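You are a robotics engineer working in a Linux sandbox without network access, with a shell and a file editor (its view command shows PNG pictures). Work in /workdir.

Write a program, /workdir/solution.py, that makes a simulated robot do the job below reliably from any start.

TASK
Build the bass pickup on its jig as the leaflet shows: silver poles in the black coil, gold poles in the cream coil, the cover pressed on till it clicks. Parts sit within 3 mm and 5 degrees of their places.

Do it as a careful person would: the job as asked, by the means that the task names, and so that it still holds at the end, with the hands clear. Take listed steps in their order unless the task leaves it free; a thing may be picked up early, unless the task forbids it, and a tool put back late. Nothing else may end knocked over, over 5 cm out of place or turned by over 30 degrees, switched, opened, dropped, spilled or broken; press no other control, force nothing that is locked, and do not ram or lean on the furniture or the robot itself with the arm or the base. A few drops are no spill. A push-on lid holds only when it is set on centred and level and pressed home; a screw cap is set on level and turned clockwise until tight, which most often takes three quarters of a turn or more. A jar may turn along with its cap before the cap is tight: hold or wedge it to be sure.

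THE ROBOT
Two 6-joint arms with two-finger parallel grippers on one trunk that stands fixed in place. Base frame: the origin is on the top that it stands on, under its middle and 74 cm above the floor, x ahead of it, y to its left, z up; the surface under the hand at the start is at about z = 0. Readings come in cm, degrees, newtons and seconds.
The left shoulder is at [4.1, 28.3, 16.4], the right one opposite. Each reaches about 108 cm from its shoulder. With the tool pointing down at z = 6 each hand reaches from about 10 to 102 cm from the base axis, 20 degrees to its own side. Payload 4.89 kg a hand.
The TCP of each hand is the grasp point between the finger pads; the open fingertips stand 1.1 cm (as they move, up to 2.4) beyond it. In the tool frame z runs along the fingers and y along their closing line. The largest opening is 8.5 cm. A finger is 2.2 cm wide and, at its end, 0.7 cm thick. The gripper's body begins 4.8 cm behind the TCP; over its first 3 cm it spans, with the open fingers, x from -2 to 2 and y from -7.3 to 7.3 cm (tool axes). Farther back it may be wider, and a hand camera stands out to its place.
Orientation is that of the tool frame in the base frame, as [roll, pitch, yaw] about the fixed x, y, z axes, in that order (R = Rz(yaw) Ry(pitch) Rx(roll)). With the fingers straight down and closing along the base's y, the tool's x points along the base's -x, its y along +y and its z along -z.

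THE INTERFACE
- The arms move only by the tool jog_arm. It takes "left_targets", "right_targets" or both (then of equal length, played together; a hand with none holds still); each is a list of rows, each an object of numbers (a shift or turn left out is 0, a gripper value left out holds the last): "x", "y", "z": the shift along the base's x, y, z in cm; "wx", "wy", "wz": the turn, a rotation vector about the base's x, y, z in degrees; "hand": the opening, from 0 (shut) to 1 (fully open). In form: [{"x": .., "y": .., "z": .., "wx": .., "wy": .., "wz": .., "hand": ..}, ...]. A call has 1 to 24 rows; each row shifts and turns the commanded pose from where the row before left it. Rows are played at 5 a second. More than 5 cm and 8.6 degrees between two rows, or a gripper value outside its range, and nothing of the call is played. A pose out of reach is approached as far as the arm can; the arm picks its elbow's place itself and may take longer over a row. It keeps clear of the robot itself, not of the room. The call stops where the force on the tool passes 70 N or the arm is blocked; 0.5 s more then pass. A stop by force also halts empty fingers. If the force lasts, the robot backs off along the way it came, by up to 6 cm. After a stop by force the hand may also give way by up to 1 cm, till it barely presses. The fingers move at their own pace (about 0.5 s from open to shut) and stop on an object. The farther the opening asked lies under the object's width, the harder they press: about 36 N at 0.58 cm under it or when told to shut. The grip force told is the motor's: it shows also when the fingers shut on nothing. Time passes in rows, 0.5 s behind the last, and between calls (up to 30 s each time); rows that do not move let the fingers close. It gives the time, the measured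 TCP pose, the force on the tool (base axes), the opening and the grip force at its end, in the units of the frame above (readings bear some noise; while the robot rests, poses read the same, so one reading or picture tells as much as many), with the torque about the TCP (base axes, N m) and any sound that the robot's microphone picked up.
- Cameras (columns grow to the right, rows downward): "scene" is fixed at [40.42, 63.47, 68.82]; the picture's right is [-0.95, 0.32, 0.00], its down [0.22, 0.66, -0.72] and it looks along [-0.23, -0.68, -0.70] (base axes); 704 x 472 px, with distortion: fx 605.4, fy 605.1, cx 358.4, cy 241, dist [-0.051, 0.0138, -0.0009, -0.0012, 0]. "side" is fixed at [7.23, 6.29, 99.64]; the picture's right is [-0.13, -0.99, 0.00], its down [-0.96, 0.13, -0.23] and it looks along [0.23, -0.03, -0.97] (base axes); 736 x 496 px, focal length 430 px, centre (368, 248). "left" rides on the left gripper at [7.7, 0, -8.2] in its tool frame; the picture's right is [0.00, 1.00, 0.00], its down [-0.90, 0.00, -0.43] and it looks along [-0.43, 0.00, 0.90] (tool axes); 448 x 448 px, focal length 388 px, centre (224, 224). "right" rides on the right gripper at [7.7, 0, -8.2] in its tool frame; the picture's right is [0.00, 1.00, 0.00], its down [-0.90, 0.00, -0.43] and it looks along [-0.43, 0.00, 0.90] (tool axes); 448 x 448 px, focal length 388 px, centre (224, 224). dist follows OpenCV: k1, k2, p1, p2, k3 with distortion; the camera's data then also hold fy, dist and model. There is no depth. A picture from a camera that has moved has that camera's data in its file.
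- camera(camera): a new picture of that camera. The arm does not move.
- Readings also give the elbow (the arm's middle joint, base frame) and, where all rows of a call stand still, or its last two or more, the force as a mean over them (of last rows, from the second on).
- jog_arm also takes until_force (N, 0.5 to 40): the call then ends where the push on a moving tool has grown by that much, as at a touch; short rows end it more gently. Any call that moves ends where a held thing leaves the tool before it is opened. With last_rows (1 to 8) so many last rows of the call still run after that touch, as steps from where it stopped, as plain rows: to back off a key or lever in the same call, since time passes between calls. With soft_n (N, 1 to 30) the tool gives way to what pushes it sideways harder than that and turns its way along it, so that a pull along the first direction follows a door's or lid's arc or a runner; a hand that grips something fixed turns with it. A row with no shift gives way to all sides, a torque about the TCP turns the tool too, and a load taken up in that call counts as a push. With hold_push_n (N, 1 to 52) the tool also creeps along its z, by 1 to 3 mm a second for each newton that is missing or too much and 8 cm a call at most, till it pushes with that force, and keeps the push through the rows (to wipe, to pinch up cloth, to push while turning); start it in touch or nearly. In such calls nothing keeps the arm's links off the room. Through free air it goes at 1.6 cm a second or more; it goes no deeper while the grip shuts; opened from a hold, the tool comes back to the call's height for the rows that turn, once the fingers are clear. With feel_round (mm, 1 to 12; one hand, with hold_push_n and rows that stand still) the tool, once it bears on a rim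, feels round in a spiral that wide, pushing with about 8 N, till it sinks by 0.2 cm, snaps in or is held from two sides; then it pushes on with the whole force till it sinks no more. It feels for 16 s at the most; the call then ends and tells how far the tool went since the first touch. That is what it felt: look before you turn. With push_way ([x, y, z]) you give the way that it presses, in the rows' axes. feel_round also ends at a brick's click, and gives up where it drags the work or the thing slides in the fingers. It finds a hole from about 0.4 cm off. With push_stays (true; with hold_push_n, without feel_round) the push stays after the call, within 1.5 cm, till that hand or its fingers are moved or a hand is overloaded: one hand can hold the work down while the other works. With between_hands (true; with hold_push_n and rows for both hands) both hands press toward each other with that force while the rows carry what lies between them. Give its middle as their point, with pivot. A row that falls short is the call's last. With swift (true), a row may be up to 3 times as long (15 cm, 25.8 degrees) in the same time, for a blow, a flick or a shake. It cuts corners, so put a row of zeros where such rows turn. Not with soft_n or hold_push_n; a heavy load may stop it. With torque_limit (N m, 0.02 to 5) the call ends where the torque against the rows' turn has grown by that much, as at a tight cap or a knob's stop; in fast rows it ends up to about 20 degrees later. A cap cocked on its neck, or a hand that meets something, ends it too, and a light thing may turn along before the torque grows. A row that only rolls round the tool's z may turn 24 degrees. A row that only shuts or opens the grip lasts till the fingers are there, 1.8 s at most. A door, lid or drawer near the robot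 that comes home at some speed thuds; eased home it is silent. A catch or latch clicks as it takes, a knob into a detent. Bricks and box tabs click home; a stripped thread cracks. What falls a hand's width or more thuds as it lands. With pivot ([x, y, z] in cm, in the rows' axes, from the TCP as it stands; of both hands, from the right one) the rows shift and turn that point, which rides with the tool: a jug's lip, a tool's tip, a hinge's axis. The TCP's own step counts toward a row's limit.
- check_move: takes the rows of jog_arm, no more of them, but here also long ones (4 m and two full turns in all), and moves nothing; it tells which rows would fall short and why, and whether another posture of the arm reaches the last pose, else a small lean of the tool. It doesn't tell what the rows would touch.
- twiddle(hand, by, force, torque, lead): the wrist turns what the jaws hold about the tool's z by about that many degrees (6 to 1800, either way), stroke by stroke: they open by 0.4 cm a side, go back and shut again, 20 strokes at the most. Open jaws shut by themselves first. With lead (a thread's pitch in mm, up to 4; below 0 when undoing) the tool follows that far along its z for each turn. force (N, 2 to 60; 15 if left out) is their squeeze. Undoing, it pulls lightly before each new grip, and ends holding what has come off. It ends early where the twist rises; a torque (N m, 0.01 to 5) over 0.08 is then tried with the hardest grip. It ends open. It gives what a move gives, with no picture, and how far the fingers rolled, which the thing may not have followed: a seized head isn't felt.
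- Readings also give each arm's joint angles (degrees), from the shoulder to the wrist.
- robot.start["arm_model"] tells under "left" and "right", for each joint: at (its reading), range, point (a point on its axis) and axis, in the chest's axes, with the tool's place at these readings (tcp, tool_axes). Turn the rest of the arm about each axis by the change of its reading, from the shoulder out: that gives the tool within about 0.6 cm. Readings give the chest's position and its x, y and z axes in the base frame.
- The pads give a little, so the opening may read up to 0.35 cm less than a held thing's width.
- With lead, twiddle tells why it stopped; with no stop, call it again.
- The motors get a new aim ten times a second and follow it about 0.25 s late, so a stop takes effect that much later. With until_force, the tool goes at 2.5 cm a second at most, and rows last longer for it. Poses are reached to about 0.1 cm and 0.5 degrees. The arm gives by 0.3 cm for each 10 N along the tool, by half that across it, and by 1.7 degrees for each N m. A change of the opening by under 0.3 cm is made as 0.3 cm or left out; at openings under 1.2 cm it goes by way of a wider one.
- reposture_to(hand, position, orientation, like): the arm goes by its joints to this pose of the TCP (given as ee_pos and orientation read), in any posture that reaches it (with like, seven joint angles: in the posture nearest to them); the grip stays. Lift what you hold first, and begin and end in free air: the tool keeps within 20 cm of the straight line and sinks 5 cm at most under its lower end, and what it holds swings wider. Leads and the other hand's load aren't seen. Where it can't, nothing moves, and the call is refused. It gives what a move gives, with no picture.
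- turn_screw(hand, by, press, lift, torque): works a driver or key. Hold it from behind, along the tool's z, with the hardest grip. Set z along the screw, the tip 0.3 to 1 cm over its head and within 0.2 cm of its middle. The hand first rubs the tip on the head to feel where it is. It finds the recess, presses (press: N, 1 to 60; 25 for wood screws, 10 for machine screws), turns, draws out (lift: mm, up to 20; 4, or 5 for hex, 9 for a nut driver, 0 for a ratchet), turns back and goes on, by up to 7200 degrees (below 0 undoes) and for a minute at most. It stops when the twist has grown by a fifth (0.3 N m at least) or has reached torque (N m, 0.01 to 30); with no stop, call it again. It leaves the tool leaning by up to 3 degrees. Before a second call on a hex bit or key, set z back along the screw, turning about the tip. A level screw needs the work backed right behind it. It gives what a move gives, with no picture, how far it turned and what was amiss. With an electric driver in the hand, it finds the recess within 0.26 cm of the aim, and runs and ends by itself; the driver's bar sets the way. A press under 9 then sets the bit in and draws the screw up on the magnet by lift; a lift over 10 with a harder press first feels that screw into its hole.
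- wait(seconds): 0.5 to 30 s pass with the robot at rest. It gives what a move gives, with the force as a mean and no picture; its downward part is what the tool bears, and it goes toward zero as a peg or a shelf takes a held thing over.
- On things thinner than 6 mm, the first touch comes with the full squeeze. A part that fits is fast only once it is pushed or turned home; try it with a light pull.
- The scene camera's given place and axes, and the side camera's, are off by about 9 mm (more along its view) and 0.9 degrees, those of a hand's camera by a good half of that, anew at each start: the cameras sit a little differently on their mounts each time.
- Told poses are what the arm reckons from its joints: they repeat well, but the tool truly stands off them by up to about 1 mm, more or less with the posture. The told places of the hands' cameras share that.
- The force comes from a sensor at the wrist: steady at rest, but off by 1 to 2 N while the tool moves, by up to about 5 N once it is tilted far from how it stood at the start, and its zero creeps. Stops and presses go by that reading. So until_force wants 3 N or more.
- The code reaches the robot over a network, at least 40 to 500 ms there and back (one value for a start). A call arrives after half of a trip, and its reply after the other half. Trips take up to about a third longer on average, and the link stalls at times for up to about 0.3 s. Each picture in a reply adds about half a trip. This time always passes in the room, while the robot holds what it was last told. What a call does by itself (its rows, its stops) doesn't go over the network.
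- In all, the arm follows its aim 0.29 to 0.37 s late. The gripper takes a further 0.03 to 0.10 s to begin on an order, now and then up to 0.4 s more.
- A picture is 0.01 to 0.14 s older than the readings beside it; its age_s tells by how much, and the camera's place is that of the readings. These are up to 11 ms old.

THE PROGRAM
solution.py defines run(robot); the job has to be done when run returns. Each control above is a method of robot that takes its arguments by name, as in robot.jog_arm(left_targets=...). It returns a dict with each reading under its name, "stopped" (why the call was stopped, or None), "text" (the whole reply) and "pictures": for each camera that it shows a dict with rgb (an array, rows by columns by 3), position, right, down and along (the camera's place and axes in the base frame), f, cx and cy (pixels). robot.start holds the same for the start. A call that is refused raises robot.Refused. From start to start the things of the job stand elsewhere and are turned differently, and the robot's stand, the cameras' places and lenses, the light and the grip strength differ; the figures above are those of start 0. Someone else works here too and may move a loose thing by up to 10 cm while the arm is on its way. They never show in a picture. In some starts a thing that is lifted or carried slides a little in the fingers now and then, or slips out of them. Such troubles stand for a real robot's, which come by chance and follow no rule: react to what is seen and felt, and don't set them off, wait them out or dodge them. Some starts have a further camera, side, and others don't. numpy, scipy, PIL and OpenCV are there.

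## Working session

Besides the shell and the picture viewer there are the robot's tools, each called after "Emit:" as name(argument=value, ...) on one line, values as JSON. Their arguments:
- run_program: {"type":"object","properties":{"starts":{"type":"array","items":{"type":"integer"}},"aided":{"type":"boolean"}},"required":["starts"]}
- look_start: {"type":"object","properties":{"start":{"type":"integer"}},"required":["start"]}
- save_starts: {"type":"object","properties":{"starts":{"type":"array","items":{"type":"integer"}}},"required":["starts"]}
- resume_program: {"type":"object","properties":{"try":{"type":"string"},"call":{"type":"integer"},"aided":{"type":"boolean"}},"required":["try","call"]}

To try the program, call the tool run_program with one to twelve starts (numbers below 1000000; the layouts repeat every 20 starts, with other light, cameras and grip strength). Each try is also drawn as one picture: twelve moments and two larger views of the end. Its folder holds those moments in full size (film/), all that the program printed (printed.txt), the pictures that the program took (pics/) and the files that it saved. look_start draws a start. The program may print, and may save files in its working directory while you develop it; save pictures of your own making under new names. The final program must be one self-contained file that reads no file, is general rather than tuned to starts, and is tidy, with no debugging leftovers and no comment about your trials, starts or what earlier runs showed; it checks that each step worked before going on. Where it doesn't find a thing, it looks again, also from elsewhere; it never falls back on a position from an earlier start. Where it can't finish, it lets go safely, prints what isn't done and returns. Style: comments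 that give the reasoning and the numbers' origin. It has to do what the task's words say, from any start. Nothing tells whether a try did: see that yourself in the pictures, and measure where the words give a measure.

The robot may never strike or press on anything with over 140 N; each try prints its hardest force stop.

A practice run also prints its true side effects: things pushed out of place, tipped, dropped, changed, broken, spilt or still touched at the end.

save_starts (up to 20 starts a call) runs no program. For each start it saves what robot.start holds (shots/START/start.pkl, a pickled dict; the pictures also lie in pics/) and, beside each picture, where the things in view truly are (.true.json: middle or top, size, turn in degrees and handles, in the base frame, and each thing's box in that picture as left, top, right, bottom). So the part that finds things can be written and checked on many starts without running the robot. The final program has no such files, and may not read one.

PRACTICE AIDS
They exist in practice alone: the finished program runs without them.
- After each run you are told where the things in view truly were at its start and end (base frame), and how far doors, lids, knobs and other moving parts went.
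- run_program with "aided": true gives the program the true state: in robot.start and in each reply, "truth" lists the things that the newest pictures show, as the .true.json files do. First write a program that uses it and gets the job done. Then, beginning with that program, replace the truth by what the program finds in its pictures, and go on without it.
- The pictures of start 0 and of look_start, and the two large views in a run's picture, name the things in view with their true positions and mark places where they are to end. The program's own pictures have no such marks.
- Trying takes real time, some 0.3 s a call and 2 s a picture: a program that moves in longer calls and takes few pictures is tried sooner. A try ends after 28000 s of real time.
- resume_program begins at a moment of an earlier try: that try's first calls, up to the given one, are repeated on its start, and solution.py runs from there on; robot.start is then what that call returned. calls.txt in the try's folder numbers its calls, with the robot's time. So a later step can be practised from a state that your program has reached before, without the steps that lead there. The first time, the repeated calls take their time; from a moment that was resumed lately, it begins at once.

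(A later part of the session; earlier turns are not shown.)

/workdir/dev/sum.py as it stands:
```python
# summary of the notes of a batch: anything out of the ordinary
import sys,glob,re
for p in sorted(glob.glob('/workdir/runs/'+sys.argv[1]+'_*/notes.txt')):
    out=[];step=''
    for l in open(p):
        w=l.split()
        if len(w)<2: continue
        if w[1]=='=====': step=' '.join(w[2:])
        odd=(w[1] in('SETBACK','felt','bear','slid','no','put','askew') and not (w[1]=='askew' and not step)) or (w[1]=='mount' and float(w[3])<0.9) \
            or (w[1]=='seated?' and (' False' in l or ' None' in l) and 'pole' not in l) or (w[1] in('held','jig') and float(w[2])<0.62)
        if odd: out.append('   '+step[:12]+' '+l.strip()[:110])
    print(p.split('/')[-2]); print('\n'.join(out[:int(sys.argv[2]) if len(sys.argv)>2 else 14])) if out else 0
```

Emit:
run_program(starts=[100,107,110,111,112,113,114,115,116,117,118,119])

```text
start 100: the program ran to its end; ended at 667 s after 382 calls; force stops 0; side effects: none; picture: runs/017_start100/film.png
truly, at the start (base frame, cm): base plate middle [33.7, 19.0, 1.8], turned 66.0 degrees; bar magnet middle [36.1, 21.3, 1.3], turned -70.0 degrees; black coil middle [8.7, 14.9, 0.7], turned 49.0 degrees; silver pole piece middle [16.4, 2.9, 1.1], turned -62.0 degrees; silver pole piece middle [19.6, 7.0, 1.1], turned -111.0 degrees; silver pole piece middle [15.5, -21.6, 1.1], turned -122.0 degrees; silver pole piece middle [37.3, -2.2, 1.1], turned 87.0 degrees; cream coil middle [37.0, -15.4, 0.7], turned -36.0 degrees; gold pole piece middle [40.8, -24.0, 1.1], turned -154.0 degrees; gold pole piece middle [34.6, 7.8, 1.1], turned -22.0 degrees; gold pole piece middle [43.1, 9.5, 1.1], turned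 159.0 degrees; gold pole piece middle [31.6, -7.2, 1.1], turned -95.0 degrees; bass cover middle [7.5, -21.3, 1.1], turned 154.0 degrees; leaflet middle [56.2, 2.3, 13.3], turned -93.0 degrees; magnet rest middle [36.0, 21.2, 0.5], turned -70.0 degrees; control knob middle [42.8, 50.3, 1.0], turned -90.0 degrees
truly, at the end (base frame, cm): base plate middle [24.8, 3.0, 3.2], turned -90.0 degrees; black coil middle [23.6, 3.1, 3.9], turned 90.0 degrees; silver pole piece middle [23.6, 2.1, 3.7], turned -93.0 degrees; silver pole piece middle [23.6, 0.2, 3.7], turned 162.0 degrees; silver pole piece middle [23.6, 5.9, 3.7], turned -49.0 degrees; silver pole piece middle [23.6, 4.0, 3.7], turned 145.0 degrees; cream coil middle [26.0, 3.1, 3.9], turned 90.0 degrees; gold pole piece middle [26.0, 2.1, 3.7], turned -87.0 degrees; gold pole piece middle [26.0, 4.0, 3.7], turned -78.0 degrees; gold pole piece middle [25.9, 5.9, 3.7], turned 100.0 degrees; gold pole piece middle [26.0, 0.2, 3.7], turned -39.0 degrees; bass cover middle [24.8, 3.0, 3.7], turned 90.0 degrees; control knob middle [42.8, 50.3, 1.0], turned -90.0 degrees; control knob middle [42.8, 55.9, 1.0], turned -90.0 degrees; pickup cover middle [34.3, 50.3, 0.9], turned -86.0 degrees; knurled nut middle [30.3, 41.5, 1.8], turned -90.0 degrees
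The pickup is built and its cover has clicked.
pictures 80 cpu 55

start 107: the program ran to its end; ended at 707 s after 381 calls; force stops 0; side effects: none; picture: runs/017_start107/film.png
truly, at the start (base frame, cm): base plate middle [10.2, 7.2, 0.8], turned -91.0 degrees; bar magnet middle [24.6, 26.7, 1.3], turned -74.0 degrees; black coil middle [35.7, 23.3, 0.7], turned 87.0 degrees; silver pole piece middle [18.2, -26.2, 1.1], turned 30.0 degrees; silver pole piece middle [8.8, -8.2, 1.1], turned 12.0 degrees; silver pole piece middle [3.6, -16.5, 1.1], turned -166.0 degrees; silver pole piece middle [24.6, 18.2, 1.1], turned -35.0 degrees; cream coil middle [32.5, 7.0, 0.7], turned -114.0 degrees; gold pole piece middle [28.9, 17.2, 1.1], turned -158.0 degrees; gold pole piece middle [33.3, 14.5, 1.1], turned -33.0 degrees; gold pole piece middle [8.2, 15.9, 1.1], turned 150.0 degrees; gold pole piece middle [23.5, -23.1, 1.1], turned -13.0 degrees; bass cover middle [31.3, -10.3, 1.1], turned 70.0 degrees; leaflet middle [52.5, 11.0, 13.3], turned -89.0 degrees; control knob middle [37.8, 55.3, 1.0], turned -90.0 degrees; switch tip middle [29.3, 46.5, 1.6], turned -90.0 degrees
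truly, at the end (base frame, cm): base plate middle [19.8, 8.0, 3.2], turned -90.0 degrees; bar magnet middle [19.8, 8.0, 2.9], turned -90.0 degrees; black coil middle [18.5, 8.0, 3.9], turned 90.0 degrees; silver pole piece middle [18.5, 7.1, 3.7], turned 91.0 degrees; silver pole piece middle [18.5, 9.0, 3.7], turned 23.0 degrees; silver pole piece middle [18.5, 10.9, 3.7], turned -135.0 degrees; silver pole piece middle [18.5, 5.2, 3.7], turned -99.0 degrees; cream coil middle [21.0, 8.0, 3.9], turned -90.0 degrees; gold pole piece middle [21.0, 5.1, 3.7], turned 137.0 degrees; gold pole piece middle [21.0, 7.0, 3.7], turned -95.0 degrees; gold pole piece middle [21.0, 10.8, 3.7], turned 119.0 degrees; gold pole piece middle [21.0, 8.9, 3.7], turned 64.0 degrees; bass cover middle [19.8, 8.0, 3.7], turned 90.0 degrees; leaflet middle [52.5, 11.0, 13.3], turned -89.0 degrees; leaflet middle [52.7, -75.0, 13.3], turned -90.0 degrees; peg board middle [23.3, 46.5, 1.0], turned -90.0 degrees
The pickup is built and its cover has clicked.
pictures 80 cpu 54

start 110: the program ran to its end; ended at 648 s after 413 calls; force stops 0; side effects: none; picture: runs/017_start110/film.png
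truly, at the start (base frame, cm): base plate middle [16.0, 30.1, 1.9], turned 142.0 degrees; bar magnet middle [33.5, 25.3, 1.3], turned -109.0 degrees; black coil middle [22.0, 5.2, 0.7], turned -56.0 degrees; silver pole piece middle [19.2, -1.5, 1.1], turned -66.0 degrees; silver pole piece middle [28.8, 21.6, 1.1], turned -54.0 degrees; silver pole piece middle [39.7, 4.9, 1.1], turned 63.0 degrees; silver pole piece middle [17.0, -10.9, 1.1], turned -136.0 degrees; cream coil middle [43.7, 16.9, 0.7], turned -135.0 degrees; gold pole piece middle [13.4, 8.4, 1.1], turned 74.0 degrees; gold pole piece middle [23.7, -18.9, 1.1], turned -1.0 degrees; gold pole piece middle [13.2, 0.5, 1.1], turned -105.0 degrees; gold pole piece middle [42.3, 8.0, 1.1], turned -169.0 degrees; bass cover middle [43.3, -24.7, 1.1], turned 95.0 degrees; leaflet middle [61.0, 9.1, 13.3], turned -85.0 degrees; leaflet middle [62.7, -75.0, 13.3], turned -90.0 degrees; magnet rest middle [33.5, 25.3, 0.5], turned -109.0 degrees
truly, at the end (base frame, cm): base plate middle [29.8, 8.0, 3.2], turned 90.0 degrees; bar magnet middle [29.9, 7.9, 2.9], turned 90.0 degrees; black coil middle [28.6, 8.0, 3.9], turned -90.0 degrees; silver pole piece middle [28.6, 8.9, 3.7], turned -40.0 degrees; silver pole piece middle [28.6, 5.1, 3.7], turned -135.0 degrees; silver pole piece middle [28.6, 7.0, 3.7], turned 4.0 degrees; silver pole piece middle [28.6, 10.8, 3.7], turned -92.0 degrees; cream coil middle [31.0, 7.9, 3.9], turned 90.0 degrees; gold pole piece middle [31.1, 10.8, 3.7], turned 46.0 degrees; gold pole piece middle [31.0, 8.9, 3.7], turned 59.0 degrees; gold pole piece middle [31.0, 7.0, 3.7], turned -61.0 degrees; gold pole piece middle [31.0, 5.1, 3.7], turned 132.0 degrees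; bass cover middle [29.8, 8.0, 3.7], turned 90.0 degrees; knurled nut middle [35.3, 46.5, 1.8], turned -90.0 degrees; control knob middle [47.8, 55.3, 1.0], turned -90.0 degrees; pickup cover middle [39.3, 55.3, 0.9], turned -86.0 degrees
The pickup is built and its cover has clicked.
pictures 82 cpu 60

start 111: the program ran to its end; ended at 562 s after 387 calls; force stops 0; side effects: none; picture: runs/017_start111/film.png
truly, at the start (base frame, cm): base plate middle [28.9, 21.4, 0.8], turned -44.0 degrees; bar magnet middle [32.1, 13.5, 1.3], turned -90.0 degrees; black coil middle [43.1, 25.4, 0.7], turned -56.0 degrees; silver pole piece middle [18.8, -17.1, 1.1], turned 87.0 degrees; silver pole piece middle [38.6, -1.5, 1.1], turned -64.0 degrees; silver pole piece middle [41.3, -5.3, 1.1], turned -12.0 degrees; silver pole piece middle [42.9, -2.4, 1.1], turned 17.0 degrees; cream coil middle [42.0, -13.1, 0.7], turned 171.0 degrees; gold pole piece middle [10.0, 8.4, 1.1], turned -168.0 degrees; gold pole piece middle [42.9, -19.5, 1.1], turned -2.0 degrees; gold pole piece middle [27.9, -31.0, 1.1], turned 84.0 degrees; gold pole piece middle [22.2, -21.4, 1.1], turned 82.0 degrees; bass cover middle [15.7, -7.7, 1.1], turned 159.0 degrees; leaflet middle [61.4, -9.3, 13.3], turned -95.0 degrees; magnet rest middle [32.1, 13.5, 0.5], turned -90.0 degrees; switch tip middle [39.3, 36.5, 1.6], turned -90.0 degrees
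truly, at the end (base frame, cm): base plate middle [29.8, -2.0, 3.2], turned -90.0 degrees; bar magnet middle [29.9, -2.0, 2.9], turned -90.0 degrees; black coil middle [28.6, -2.0, 3.9], turned -90.0 degrees; silver pole piece middle [28.6, 0.8, 3.7], turned 142.0 degrees; silver pole piece middle [28.6, -1.1, 3.7], turned -8.0 degrees; silver pole piece middle [28.6, -4.9, 3.7], turned 48.0 degrees; silver pole piece middle [28.6, -3.0, 3.7], turned 78.0 degrees; cream coil middle [31.0, -2.0, 3.9], turned -90.0 degrees; gold pole piece middle [31.0, -1.1, 3.7], turned 163.0 degrees; gold pole piece middle [31.0, -3.0, 3.7], turned 74.0 degrees; gold pole piece middle [31.0, 0.8, 3.7], turned 173.0 degrees; gold pole piece middle [31.0, -4.9, 3.7], turned 176.0 degrees; bass cover middle [29.8, -2.0, 3.7], turned 90.0 degrees; control knob middle [47.8, 45.3, 1.0], turned -90.0 degrees; control knob middle [47.8, 50.9, 1.0], turned -90.0 degrees; pickup cover middle [39.3, 45.3, 0.9], turned -86.0 degrees
The pickup is built and its cover has clicked.
pictures 80 cpu 55

start 112: the program ran to its end; ended at 1022 s after 561 calls; force stops 0; side effects: none; picture: runs/017_start112/film.png
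truly, at the start (base frame, cm): base plate middle [34.4, 29.1, 1.9], turned -122.0 degrees; black coil middle [22.6, 31.6, 0.7], turned 12.0 degrees; silver pole piece middle [17.8, 23.7, 1.1], turned 12.0 degrees; silver pole piece middle [6.8, 7.6, 1.1], turned -18.0 degrees; silver pole piece middle [13.1, -2.7, 1.1], turned 173.0 degrees; silver pole piece middle [17.0, 1.3, 1.1], turned 100.0 degrees; cream coil middle [34.0, 0.7, 0.7], turned 70.0 degrees; gold pole piece middle [38.4, 18.4, 1.1], turned -55.0 degrees; gold pole piece middle [33.9, -10.4, 1.1], turned -145.0 degrees; gold pole piece middle [37.0, -13.8, 1.1], turned 87.0 degrees; gold pole piece middle [17.1, -1.6, 1.1], turned 46.0 degrees; bass cover middle [0.5, -11.2, 1.1], turned 3.0 degrees; leaflet middle [54.7, 13.9, 13.3], turned -98.0 degrees; control knob middle [42.8, 55.3, 1.0], turned -90.0 degrees; control knob middle [42.8, 60.9, 1.0], turned -90.0 degrees; pole rack middle [23.3, -9.5, 0.7], turned -90.0 degrees
truly, at the end (base frame, cm): base plate middle [24.8, 8.0, 3.2], turned 90.0 degrees; bar magnet middle [24.8, 8.0, 2.9], turned -90.0 degrees; black coil middle [23.6, 8.0, 3.9], turned -90.0 degrees; silver pole piece middle [23.6, 5.2, 3.7], turned -66.0 degrees; silver pole piece middle [23.6, 10.9, 3.7], turned -37.0 degrees; silver pole piece middle [23.6, 9.0, 3.7], turned -132.0 degrees; silver pole piece middle [23.6, 7.1, 3.7], turned 75.0 degrees; cream coil middle [26.0, 8.0, 3.9], turned 90.0 degrees; gold pole piece middle [26.0, 7.1, 3.7], turned -133.0 degrees; gold pole piece middle [26.0, 10.9, 3.7], turned -71.0 degrees; gold pole piece middle [26.0, 5.2, 3.7], turned 76.0 degrees; bass cover middle [24.8, 8.0, 3.7], turned 90.0 degrees; switch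 tip middle [34.3, 46.5, 1.6], turned -90.0 degrees; control knob middle [42.8, 55.3, 1.0], turned -90.0 degrees; knurled nut middle [30.3, 46.5, 1.8], turned -90.0 degrees; pickup cover middle [34.3, 55.3, 0.9], turned -86.0 degrees
Setback: the fingers missed the magnet.
Setback: the gold pole slipped out.
Setback: the gold pole slipped out.
The pickup is built and its cover has clicked.
pictures 120 cpu 132

start 113: the program ran to its end; ended at 599 s after 385 calls; force stops 0; side effects: none; picture: runs/017_start113/film.png
truly, at the start (base frame, cm): base plate middle [42.4, 8.3, 2.1], turned -115.0 degrees; bar magnet middle [33.3, 17.1, 1.3], turned -76.0 degrees; black coil middle [38.5, 28.9, 0.7], turned 85.0 degrees; silver pole piece middle [33.5, -8.1, 1.1], turned 167.0 degrees; silver pole piece middle [42.0, -15.0, 1.1], turned -86.0 degrees; silver pole piece middle [48.2, -16.1, 1.1], turned 89.0 degrees; silver pole piece middle [39.9, -2.4, 1.1], turned 132.0 degrees; cream coil middle [40.9, 5.2, 0.7], turned -99.0 degrees; gold pole piece middle [19.9, 1.3, 1.1], turned 138.0 degrees; gold pole piece middle [20.4, -9.8, 1.1], turned -27.0 degrees; gold pole piece middle [22.7, 15.6, 1.1], turned 57.0 degrees; gold pole piece middle [43.3, -5.7, 1.1], turned -48.0 degrees; bass cover middle [36.3, -16.2, 1.1], turned -87.0 degrees; leaflet middle [61.5, -5.8, 13.3], turned -93.0 degrees; magnet rest middle [33.3, 17.1, 0.5], turned -76.0 degrees
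truly, at the end (base frame, cm): base plate middle [29.8, 3.0, 3.2], turned -90.0 degrees; bar magnet middle [29.8, 3.0, 2.9], turned -91.0 degrees; black coil middle [28.6, 2.9, 3.9], turned -90.0 degrees; silver pole piece middle [28.5, 2.0, 3.7], turned -117.0 degrees; silver pole piece middle [28.6, 0.1, 3.7], turned -14.0 degrees; silver pole piece middle [28.5, 3.9, 3.7], turned 177.0 degrees; silver pole piece middle [28.5, 5.8, 3.7], turned -167.0 degrees; cream coil middle [31.0, 2.9, 3.9], turned -90.0 degrees; gold pole piece middle [30.9, 5.8, 3.7], turned 107.0 degrees; gold pole piece middle [30.9, 3.9, 3.7], turned 19.0 degrees; gold pole piece middle [31.0, 2.0, 3.7], turned -18.0 degrees; gold pole piece middle [30.9, 0.1, 3.7], turned 15.0 degrees; bass cover middle [29.8, 3.0, 3.7], turned -90.0 degrees; switch tip middle [39.3, 41.5, 1.6], turned -90.0 degrees; control knob middle [47.8, 50.3, 1.0], turned -90.0 degrees; knurled nut middle [35.3, 41.5, 1.8], turned -90.0 degrees
The pickup is built and its cover has clicked.
pictures 82 cpu 63

start 114: the program ran to its end; ended at 662 s after 394 calls; force stops 0; side effects: none; picture: runs/017_start114/film.png
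truly, at the start (base frame, cm): base plate middle [33.8, 11.8, 2.2], turned -48.0 degrees; bar magnet middle [34.8, 14.5, 1.3], turned -90.0 degrees; black coil middle [36.2, 21.7, 0.7], turned -9.0 degrees; silver pole piece middle [16.9, -1.0, 1.1], turned -48.0 degrees; silver pole piece middle [10.3, -8.3, 1.1], turned -149.0 degrees; silver pole piece middle [16.4, -5.0, 1.1], turned -59.0 degrees; silver pole piece middle [22.6, -8.2, 1.1], turned 72.0 degrees; cream coil middle [38.4, 5.7, 0.7], turned 176.0 degrees; gold pole piece middle [40.3, 1.3, 1.1], turned -22.0 degrees; gold pole piece middle [23.5, -0.3, 1.1], turned -108.0 degrees; gold pole piece middle [21.3, 7.8, 1.1], turned -56.0 degrees; gold pole piece middle [38.8, -13.9, 1.1], turned -143.0 degrees; bass cover middle [42.2, -6.9, 1.1], turned -28.0 degrees; leaflet middle [61.0, -5.0, 13.3], turned -90.0 degrees; switch tip middle [39.3, 36.5, 1.6], turned -90.0 degrees; knurled nut middle [35.3, 36.5, 1.8], turned -90.0 degrees
truly, at the end (base frame, cm): base plate middle [29.8, -2.0, 3.2], turned -90.0 degrees; bar magnet middle [29.8, -2.0, 2.9], turned -90.0 degrees; black coil middle [28.5, -2.1, 3.9], turned -90.0 degrees; silver pole piece middle [28.5, -1.1, 3.7], turned -15.0 degrees; silver pole piece middle [28.5, -3.0, 3.7], turned -119.0 degrees; silver pole piece middle [28.5, 0.8, 3.7], turned -30.0 degrees; silver pole piece middle [28.5, -4.9, 3.7], turned 114.0 degrees; cream coil middle [31.0, -2.1, 3.9], turned 90.0 degrees; gold pole piece middle [31.0, 0.8, 3.7], turned -77.0 degrees; gold pole piece middle [31.0, -4.9, 3.7], turned -36.0 degrees; gold pole piece middle [31.0, -1.1, 3.7], turned -104.0 degrees; gold pole piece middle [31.0, -3.0, 3.7], turned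 -72.0 degrees; bass cover middle [29.8, -2.0, 3.7], turned 90.0 degrees; control knob middle [47.8, 45.3, 1.0], turned -90.0 degrees; control knob middle [47.8, 50.9, 1.0], turned -90.0 degrees; pickup cover middle [39.3, 45.3, 0.9], turned -86.0 degrees
Setback: the black coil isn't where it was.
The pickup is built and its cover has clicked.
pictures 85 cpu 63

start 115: the program ran to its end; ended at 963 s after 602 calls; force stops 0; side effects: none; picture: runs/017_start115/film.png
truly, at the start (base frame, cm): base plate middle [40.5, 8.5, 1.9], turned -50.0 degrees; bar magnet middle [34.5, 29.2, 1.3], turned -66.0 degrees; black coil middle [44.5, 28.5, 0.7], turned 76.0 degrees; silver pole piece middle [22.3, 5.6, 1.1], turned -177.0 degrees; silver pole piece middle [9.6, -2.2, 1.1], turned 61.0 degrees; silver pole piece middle [34.8, -22.6, 1.1], turned -170.0 degrees; silver pole piece middle [20.6, -0.5, 1.1], turned -39.0 degrees; cream coil middle [42.7, 8.6, 0.7], turned -100.0 degrees; gold pole piece middle [41.7, -1.0, 1.1], turned 117.0 degrees; gold pole piece middle [24.0, 13.3, 1.1], turned 14.0 degrees; gold pole piece middle [7.3, -7.0, 1.1], turned 116.0 degrees; gold pole piece middle [47.5, -9.0, 1.1], turned -60.0 degrees; bass cover middle [40.4, -17.6, 1.1], turned 91.0 degrees; leaflet middle [62.0, 8.4, 13.3], turned -92.0 degrees; magnet rest middle [34.5, 29.2, 0.5], turned -66.0 degrees; switch tip middle [39.3, 46.5, 1.6], turned -90.0 degrees
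truly, at the end (base frame, cm): base plate middle [29.8, 8.0, 3.2], turned -90.0 degrees; bar magnet middle [29.8, 8.0, 2.9], turned -90.0 degrees; black coil middle [28.6, 7.9, 3.9], turned -90.0 degrees; silver pole piece middle [28.6, 5.1, 3.7], turned 136.0 degrees; silver pole piece middle [28.6, 10.8, 3.7], turned -49.0 degrees; silver pole piece middle [28.6, 7.0, 3.7], turned -98.0 degrees; silver pole piece middle [28.6, 8.9, 3.7], turned -10.0 degrees; cream coil middle [31.0, 7.9, 3.9], turned -90.0 degrees; gold pole piece middle [31.0, 7.0, 3.7], turned 174.0 degrees; gold pole piece middle [31.0, 5.1, 3.7], turned -62.0 degrees; gold pole piece middle [31.0, 10.8, 3.7], turned -26.0 degrees; gold pole piece middle [31.0, 8.9, 3.7], turned -1.0 degrees; bass cover middle [29.8, 8.0, 3.7], turned 90.0 degrees; switch tip middle [39.3, 46.5, 1.6], turned -90.0 degrees; knurled nut middle [35.3, 46.5, 1.8], turned -90.0 degrees; control knob middle [47.8, 55.3, 1.0], turned -90.0 degrees
Setback: the silver pole slipped out.
Setback: the fingers missed the silver pole.
Setback: the gold pole slipped out.
Setback: the right arm stopped: it fell short.
Setback: the right arm stopped: it fell short.
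Setback: the right arm stopped: it fell short.
Setback: the gold pole isn't where it was.
Setback: the gold pole isn't where it was.
The pickup is built and its cover has clicked.
pictures 117 cpu 123

start 116: the program ran to its end; ended at 576 s after 384 calls; force stops 0; side effects: none; picture: runs/017_start116/film.png
truly, at the start (base frame, cm): base plate middle [37.3, 4.9, 1.8], turned 125.0 degrees; bar magnet middle [31.9, 29.4, 1.3], turned -98.0 degrees; black coil middle [41.5, 26.3, 0.7], turned -96.0 degrees; silver pole piece middle [36.8, 18.6, 1.1], turned -33.0 degrees; silver pole piece middle [16.3, -10.3, 1.1], turned 19.0 degrees; silver pole piece middle [20.7, 3.0, 1.1], turned -180.0 degrees; silver pole piece middle [13.2, 1.2, 1.1], turned 49.0 degrees; cream coil middle [42.2, -1.8, 0.7], turned -179.0 degrees; gold pole piece middle [42.3, -8.7, 1.1], turned 137.0 degrees; gold pole piece middle [32.2, 20.4, 1.1], turned -26.0 degrees; gold pole piece middle [15.7, 14.7, 1.1], turned -71.0 degrees; gold pole piece middle [21.0, -0.9, 1.1], turned 170.0 degrees; bass cover middle [39.7, -17.1, 1.1], turned -70.0 degrees; leaflet middle [59.5, 2.0, 13.3], turned -89.0 degrees; control knob middle [47.8, 55.3, 1.0], turned -90.0 degrees; switch tip middle [39.3, 46.5, 1.6], turned -90.0 degrees
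truly, at the end (base frame, cm): base plate middle [29.8, 8.0, 3.2], turned 90.0 degrees; bar magnet middle [29.8, 8.0, 2.9], turned 90.0 degrees; black coil middle [28.6, 8.1, 3.9], turned 90.0 degrees; silver pole piece middle [28.5, 5.2, 3.7], turned -111.0 degrees; silver pole piece middle [28.6, 10.9, 3.7], turned 68.0 degrees; silver pole piece middle [28.6, 9.0, 3.7], turned 133.0 degrees; silver pole piece middle [28.6, 7.1, 3.7], turned 95.0 degrees; cream coil middle [31.0, 8.1, 3.9], turned -90.0 degrees; gold pole piece middle [31.0, 7.1, 3.7], turned -165.0 degrees; gold pole piece middle [31.0, 5.2, 3.7], turned -102.0 degrees; gold pole piece middle [31.0, 10.9, 3.7], turned -113.0 degrees; gold pole piece middle [31.0, 9.0, 3.7], turned -143.0 degrees; bass cover middle [29.8, 8.0, 3.7], turned 90.0 degrees; switch tip middle [39.3, 46.5, 1.6], turned -90.0 degrees; knurled nut middle [35.3, 46.5, 1.8], turned -90.0 degrees; control knob middle [47.8, 55.3, 1.0], turned -90.0 degrees
The pickup is built and its cover has clicked.
pictures 80 cpu 55

start 117: the program ran to its end; ended at 710 s after 405 calls; force stops 0; side effects: none; picture: runs/017_start117/film.png
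truly, at the start (base frame, cm): base plate middle [37.6, 30.8, 1.7], turned 40.0 degrees; bar magnet middle [34.0, 28.6, 1.3], turned -83.0 degrees; black coil middle [26.8, 34.2, 0.7], turned -168.0 degrees; silver pole piece middle [46.2, -5.7, 1.1], turned 48.0 degrees; silver pole piece middle [9.2, -3.1, 1.1], turned -8.0 degrees; silver pole piece middle [40.3, 12.7, 1.1], turned -20.0 degrees; silver pole piece middle [39.5, 3.7, 1.1], turned 27.0 degrees; cream coil middle [43.9, 26.6, 0.7], turned -81.0 degrees; gold pole piece middle [33.2, 19.0, 1.1], turned -143.0 degrees; gold pole piece middle [21.3, -20.4, 1.1], turned 117.0 degrees; gold pole piece middle [18.8, 6.9, 1.1], turned -97.0 degrees; gold pole piece middle [38.9, -19.7, 1.1], turned 152.0 degrees; bass cover middle [39.6, -11.6, 1.1], turned -96.0 degrees; leaflet middle [61.5, 3.1, 13.3], turned -89.0 degrees; magnet rest middle [34.2, 28.7, 0.5], turned -83.0 degrees; switch tip middle [39.3, 46.5, 1.6], turned -90.0 degrees
truly, at the end (base frame, cm): base plate middle [29.8, 8.0, 3.2], turned -90.0 degrees; bar magnet middle [29.8, 7.9, 2.9], turned -90.0 degrees; black coil middle [28.6, 7.9, 3.9], turned 90.0 degrees; silver pole piece middle [28.6, 5.1, 3.7], turned 106.0 degrees; silver pole piece middle [28.6, 7.0, 3.7], turned 75.0 degrees; silver pole piece middle [28.6, 10.8, 3.7], turned -80.0 degrees; silver pole piece middle [28.6, 8.9, 3.7], turned -35.0 degrees; cream coil middle [31.0, 7.9, 3.9], turned -90.0 degrees; gold pole piece middle [31.0, 10.8, 3.7], turned 138.0 degrees; gold pole piece middle [31.0, 7.0, 3.7], turned 174.0 degrees; gold pole piece middle [31.0, 8.9, 3.7], turned -137.0 degrees; gold pole piece middle [31.0, 5.1, 3.7], turned -116.0 degrees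; bass cover middle [29.8, 8.0, 3.7], turned -90.0 degrees; switch tip middle [39.3, 46.5, 1.6], turned -90.0 degrees; knurled nut middle [35.3, 46.5, 1.8], turned -90.0 degrees; control knob middle [47.8, 55.3, 1.0], turned -90.0 degrees
Setback: the cream coil slipped out.
The pickup is built and its cover has clicked.
pictures 88 cpu 62

start 118: the program ran to its end; ended at 754 s after 414 calls; force stops 0; side effects: none; picture: runs/017_start118/film.png
truly, at the start (base frame, cm): base plate middle [32.7, 24.0, 0.8], turned 12.0 degrees; bar magnet middle [23.5, 15.9, 1.3], turned -99.0 degrees; black coil middle [2.0, 16.8, 0.7], turned 53.0 degrees; silver pole piece middle [7.9, -1.1, 1.1], turned 59.0 degrees; silver pole piece middle [27.8, -0.1, 1.1], turned -7.0 degrees; silver pole piece middle [29.7, -20.6, 1.1], turned 156.0 degrees; silver pole piece middle [35.9, -22.7, 1.1], turned -140.0 degrees; cream coil middle [36.0, 5.6, 0.7], turned 59.0 degrees; gold pole piece middle [-4.6, -12.2, 1.1], turned -104.0 degrees; gold pole piece middle [9.7, -10.5, 1.1], turned -155.0 degrees; gold pole piece middle [11.0, 17.4, 1.1], turned 25.0 degrees; gold pole piece middle [26.9, 8.0, 1.1], turned -88.0 degrees; bass cover middle [29.0, -9.9, 1.1], turned 82.0 degrees; leaflet middle [52.1, 1.6, 13.3], turned -87.0 degrees
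truly, at the end (base frame, cm): base plate middle [19.8, 3.0, 3.2], turned -90.0 degrees; bar magnet middle [19.8, 3.0, 2.9], turned -90.0 degrees; black coil middle [18.6, 3.0, 3.9], turned 90.0 degrees; silver pole piece middle [18.6, 5.9, 3.7], turned -2.0 degrees; silver pole piece middle [18.6, 2.1, 3.7], turned 44.0 degrees; silver pole piece middle [18.5, 0.2, 3.7], turned -132.0 degrees; silver pole piece middle [18.6, 4.0, 3.7], turned -81.0 degrees; cream coil middle [21.0, 3.0, 3.9], turned 90.0 degrees; gold pole piece middle [21.0, 3.9, 3.7], turned -105.0 degrees; gold pole piece middle [21.0, 0.1, 3.7], turned -130.0 degrees; gold pole piece middle [21.0, 2.0, 3.7], turned -21.0 degrees; gold pole piece middle [21.0, 5.9, 3.7], turned -146.0 degrees; bass cover middle [19.8, 3.0, 3.7], turned 89.0 degrees; control knob middle [37.8, 50.3, 1.0], turned -90.0 degrees; control knob middle [37.8, 55.9, 1.0], turned -90.0 degrees; switch tip middle [29.3, 41.5, 1.6], turned -90.0 degrees
The pickup is built and its cover has clicked.
pictures 85 cpu 70

start 119: the program ran to its end; ended at 664 s after 414 calls; force stops 0; side effects: none; picture: runs/017_start119/film.png
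truly, at the start (base frame, cm): base plate middle [38.2, 27.1, 1.6], turned -113.0 degrees; bar magnet middle [33.8, 25.4, 1.3], turned -86.0 degrees; black coil middle [21.8, 9.0, 0.7], turned -74.0 degrees; silver pole piece middle [38.6, -4.0, 1.1], turned 93.0 degrees; silver pole piece middle [38.0, 3.9, 1.1], turned 130.0 degrees; silver pole piece middle [13.9, -11.8, 1.1], turned 174.0 degrees; silver pole piece middle [16.6, 6.5, 1.1], turned 133.0 degrees; cream coil middle [44.1, 19.3, 0.7], turned -150.0 degrees; gold pole piece middle [48.9, -8.5, 1.1], turned -102.0 degrees; gold pole piece middle [13.7, 0.4, 1.1], turned -125.0 degrees; gold pole piece middle [35.4, -16.5, 1.1], turned 136.0 degrees; gold pole piece middle [37.6, -9.2, 1.1], turned 170.0 degrees; bass cover middle [37.4, -25.5, 1.1], turned 9.0 degrees; leaflet middle [62.1, 13.6, 13.3], turned -92.0 degrees; magnet rest middle [33.9, 25.4, 0.5], turned -86.0 degrees; switch tip middle [39.3, 46.5, 1.6], turned -90.0 degrees
truly, at the end (base frame, cm): base plate middle [29.8, 8.0, 3.2], turned 90.0 degrees; bar magnet middle [29.8, 8.0, 2.9], turned -90.0 degrees; black coil middle [28.5, 8.0, 3.9], turned -90.0 degrees; silver pole piece middle [28.5, 5.1, 3.7], turned 156.0 degrees; silver pole piece middle [28.5, 7.0, 3.7], turned 72.0 degrees; silver pole piece middle [28.5, 8.9, 3.7], turned -133.0 degrees; silver pole piece middle [28.5, 10.8, 3.7], turned 87.0 degrees; cream coil middle [30.9, 8.0, 3.9], turned 90.0 degrees; gold pole piece middle [30.9, 7.1, 3.7], turned -15.0 degrees; gold pole piece middle [30.9, 8.9, 3.7], turned -169.0 degrees; gold pole piece middle [30.9, 5.2, 3.7], turned -150.0 degrees; gold pole piece middle [30.9, 10.9, 3.7], turned 164.0 degrees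; bass cover middle [29.8, 8.0, 3.7], turned 90.0 degrees; switch tip middle [39.3, 46.5, 1.6], turned -90.0 degrees; knurled nut middle [35.3, 46.5, 1.8], turned -90.0 degrees; control knob middle [47.8, 55.3, 1.0], turned -90.0 degrees
Setback: the gold pole has shifted in the fingers.
The pickup is built and its cover has clicked.
pictures 87 cpu 70
```

```bash
cd /workdir; python3 dev/sum.py 017 22; grep -n -B3 -A3 "fell short" runs/017_start115/moves.txt | cut -c1-230 | head -40
```

```text
017_start100
   silver pole #58 bear -0.06 [-0.4 -1.6  7.8]
017_start107
017_start110
   plate #22 held 0.57 [0.10 0.09 -0.00 | 1.0 0.0 0.9]
   plate #22 slid 0.9 [0.00 -0.01 -0.44 | 0.8 7.1 -0.6]
   gold pole #67 felt -0.07 [-1.6  1.2  8.9] [-0.06 -0.04 -0.39 | -0.5 -0.1 0.3]
017_start111
   silver pole #50 bear -0.08 [-1.7 -1.8  8.8]
   silver pole #58 bear -0.09 [-1.1 -1.9  8.4]
   gold pole #69 felt -0.06 [-0.8  1.9  7.8] [0.03 -0.03 -0.44 | -0.6 -0.1 -0.1]
   gold pole #74 bear -0.04 [-2.1 -1.9  8.8]
017_start112
   magnet #30 slid 0.83 [-0.35 -0.02 -0.39 | -0.0 16.1 -0.4]
   magnet #31 slid 0.82 [-0.14 -0.01 -0.31 | 0.0 -1.3 0.6]
   magnet #33 seated? magnet False 0.94 [0.05 0.34 0.35] [-0.34 -0.03 0.14 | -3.2 3.2 -0.2]
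   magnet #36 askew magnet 1.0 [28.   7.9  0. ] 1
   magnet #36 askew magnet 0.99 [24.8  7.7  2.9] 1
   magnet #38 SETBACK the fingers missed the magnet
   magnet #41 askew magnet 1.0 [26.9  6.5  2. ] 89
   magnet #41 no plan magnet [26.9  6.5  2. ] [0, 0]
   magnet #41 no plan magnet [26.9  6.5  2. ] [0, 0]
   magnet #41 no plan magnet [26.9  6.5  2. ] [0, 0]
   magnet #51 askew magnet 0.99 [24.8  7.6  2.8] 3
   magnet #54 held 0.61 [0.01 -0.01 -0.00 | 0.0 0.1 -0.0]
   magnet #54 slid 0.78 [-0.35 -0.02 -0.41 | -0.0 16.8 -0.4]
   magnet #55 slid 0.91 [0.34 -0.02 0.40 | 0.2 -16.8 0.4]
   gold pole #95 SETBACK the gold pole slipped out
   gold pole #103 SETBACK the gold pole slipped out
   gold pole #107 put down gold pole 0 0.627391495715699 [33.  -2.9  3.8]
017_start113
017_start114
   black coil #34 SETBACK the black coil isn't where it was
   silver pole #58 held 0.5 [-0.00 0.07 -0.00 | 0.0 0.0 0.0]
017_start115
   silver pole #56 SETBACK the silver pole slipped out
   silver pole #60 SETBACK the fingers missed the silver pole
   silver pole #64 put down silver pole 0 0.24092676111200717 [36.1 -3.   3.9]
   gold pole #77 SETBACK the gold pole slipped out
   gold pole #89 SETBACK the right arm stopped: it fell short
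   gold pole #89 SETBACK the right arm stopped: it fell short
   gold pole #89 SETBACK the right arm stopped: it fell short
   gold pole #93 SETBACK the gold pole isn't where it was
   gold pole #96 put down gold pole 90 118.02432067360468 [17.6 -5.4  3. ]
   gold pole #100 SETBACK the gold pole isn't where it was
   gold pole #104 put down gold pole 0 0.42756925445928573 [38.9  3.1  3.9]
017_start116
   magnet #30 held 0.61 [0.01 -0.00 0.00 | 0.1 0.0 0.2]
017_start117
   cream coil #39 SETBACK the cream coil slipped out
   cream coil #41 seated? cream coil False 0.4 [0.16 0.1  0.18] [0.06 -0.01 0.01 | -4.6 1.2 -0.8]
   cream coil #44 askew cream coil 0.99 [31.2  8.   3.6] 6
   silver pole #57 bear -0.01 [-1.6  0.5  7.8]
017_start118
   cream coil #40 felt -0.06 [-0.7  1.3  7.9] [-0.05 0.08 -0.31 | -0.6 -0.1 -0.4]
   silver pole #52 put down silver pole 0 34.0 [28.4  3.   3.5]
   gold pole #70 felt -0.04 [-1.2  1.4  7.5] [0.01 -0.12 -0.41 | -0.9 -0.6 -0.1]
   cover #82 felt 0.18 [ 0.  -1.3  6.6] [-0.13 0.07 -0.19 | 1.8 1.7 0.4]
017_start119
   gold pole #62 held 0.44 [-0.01 0.06 -0.00 | 0.1 -0.0 -0.0]
   gold pole #62 SETBACK the gold pole has shifted in the fingers
   gold pole #62 put down gold pole 0 0.0 [39.   5.9  4. ]
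   cover #84 jig 0.61 [0.02 -0.04 0.00 | -0.0 0.0 0.0]
259-CHECK right 7 [ 7.5 -6.1  2.9] yaw -63 tilt 30 tw -106 right hand would fall short: row 7 (row 7: the arm would meet the robot's body; short by 6.0 cm and 0.0 degrees; no clear posture reaches the last pose from here; it does 
260-CHECK right 9 [ 7.5 -6.1  2.9] yaw -63 tilt 30 tw -106 right hand would fall short: row 9 (row 9: the arm would meet the robot's body; short by 6.0 cm and 0.0 degrees; no clear posture reaches the last pose from here; it does 
261-#88 t685.9 r 10 {} at [ 9.15 -8.6   8.01] yaw 122 tw 87/-87 off [-0.    0.02 -0.04] [0.2 0.1 0.2] gap 2.87 F [-1.6  2.5 -1.7] None []
262:#89 t687.0 r 2 {} at [ 8.55 -7.87  6.68] yaw 120 tw 82/-80 off [ 0.69 -0.85  1.67] [0.1 0.  3.5] gap 2.87 F [-1.7  2.3 -1.6] it fell short ["right hand out of reach, approached as far as the arm can: row 1 (row 1: the arm woul
263:#89 t688.2 r 1 {} at [ 8.56 -7.87  6.68] yaw 120 tw 82/-80 off [ 0.7  -0.85  1.67] [0.1 0.  3.5] gap 3.37 F [-1.7  2.  -1.5] it fell short []
264:#89 t690.1 r 6 {} at [ 9.58 -9.85 10.59] yaw 120 tw 88/-88 off [ 0.73 -0.81  1.68] [0.1 0.  3.5] gap 3.37 F [-2.   2.3 -1.5] it fell short []
265:#89 t691.5 r 1 {} at [ 9.58 -9.85 10.58] yaw 120 tw 88/-88 off [ 0.73 -0.81  1.67] [0.1 0.  3.5] gap 8.48 F [-1.9  2.4 -2.1] it fell short []
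266:#89 t697.2 r 39 {} at [21.71 -7.4  17.65] yaw -12 tw -57/57 off [14.74 -2.06 -1.92] [ -9.4 -11.7  67.9] gap 8.48 F [ 0.3 -0.5 -0.6] it fell short []
267-#89 t700.5 r 12 {} at [ 6.97 -5.35 19.62] yaw -80 tw -142/142 off [-0.   -0.01  0.05] [ 0.  -0.  -0.1] gap 8.48 F [-0.6  1.1 -1.3] None []
268-#90 t709.4 r 35 {} at [  9.52 -12.94  18.4 ] yaw 110 tw 58/-58 off [ 0.01 -0.05  0.03] [ 0.2  0.1 -0.3] gap 8.48 F [ 0.1  0.2 -0.5] None []
269-#91 t712.5 r 10 {} at [13.93 -7.71 18.38] yaw 170 tw 119/-119 off [ 0.03 -0.05  0.01] [-0.1  0.1 -0.2] gap 8.48 F [ 0.3 -0.3 -0.7] None []
```

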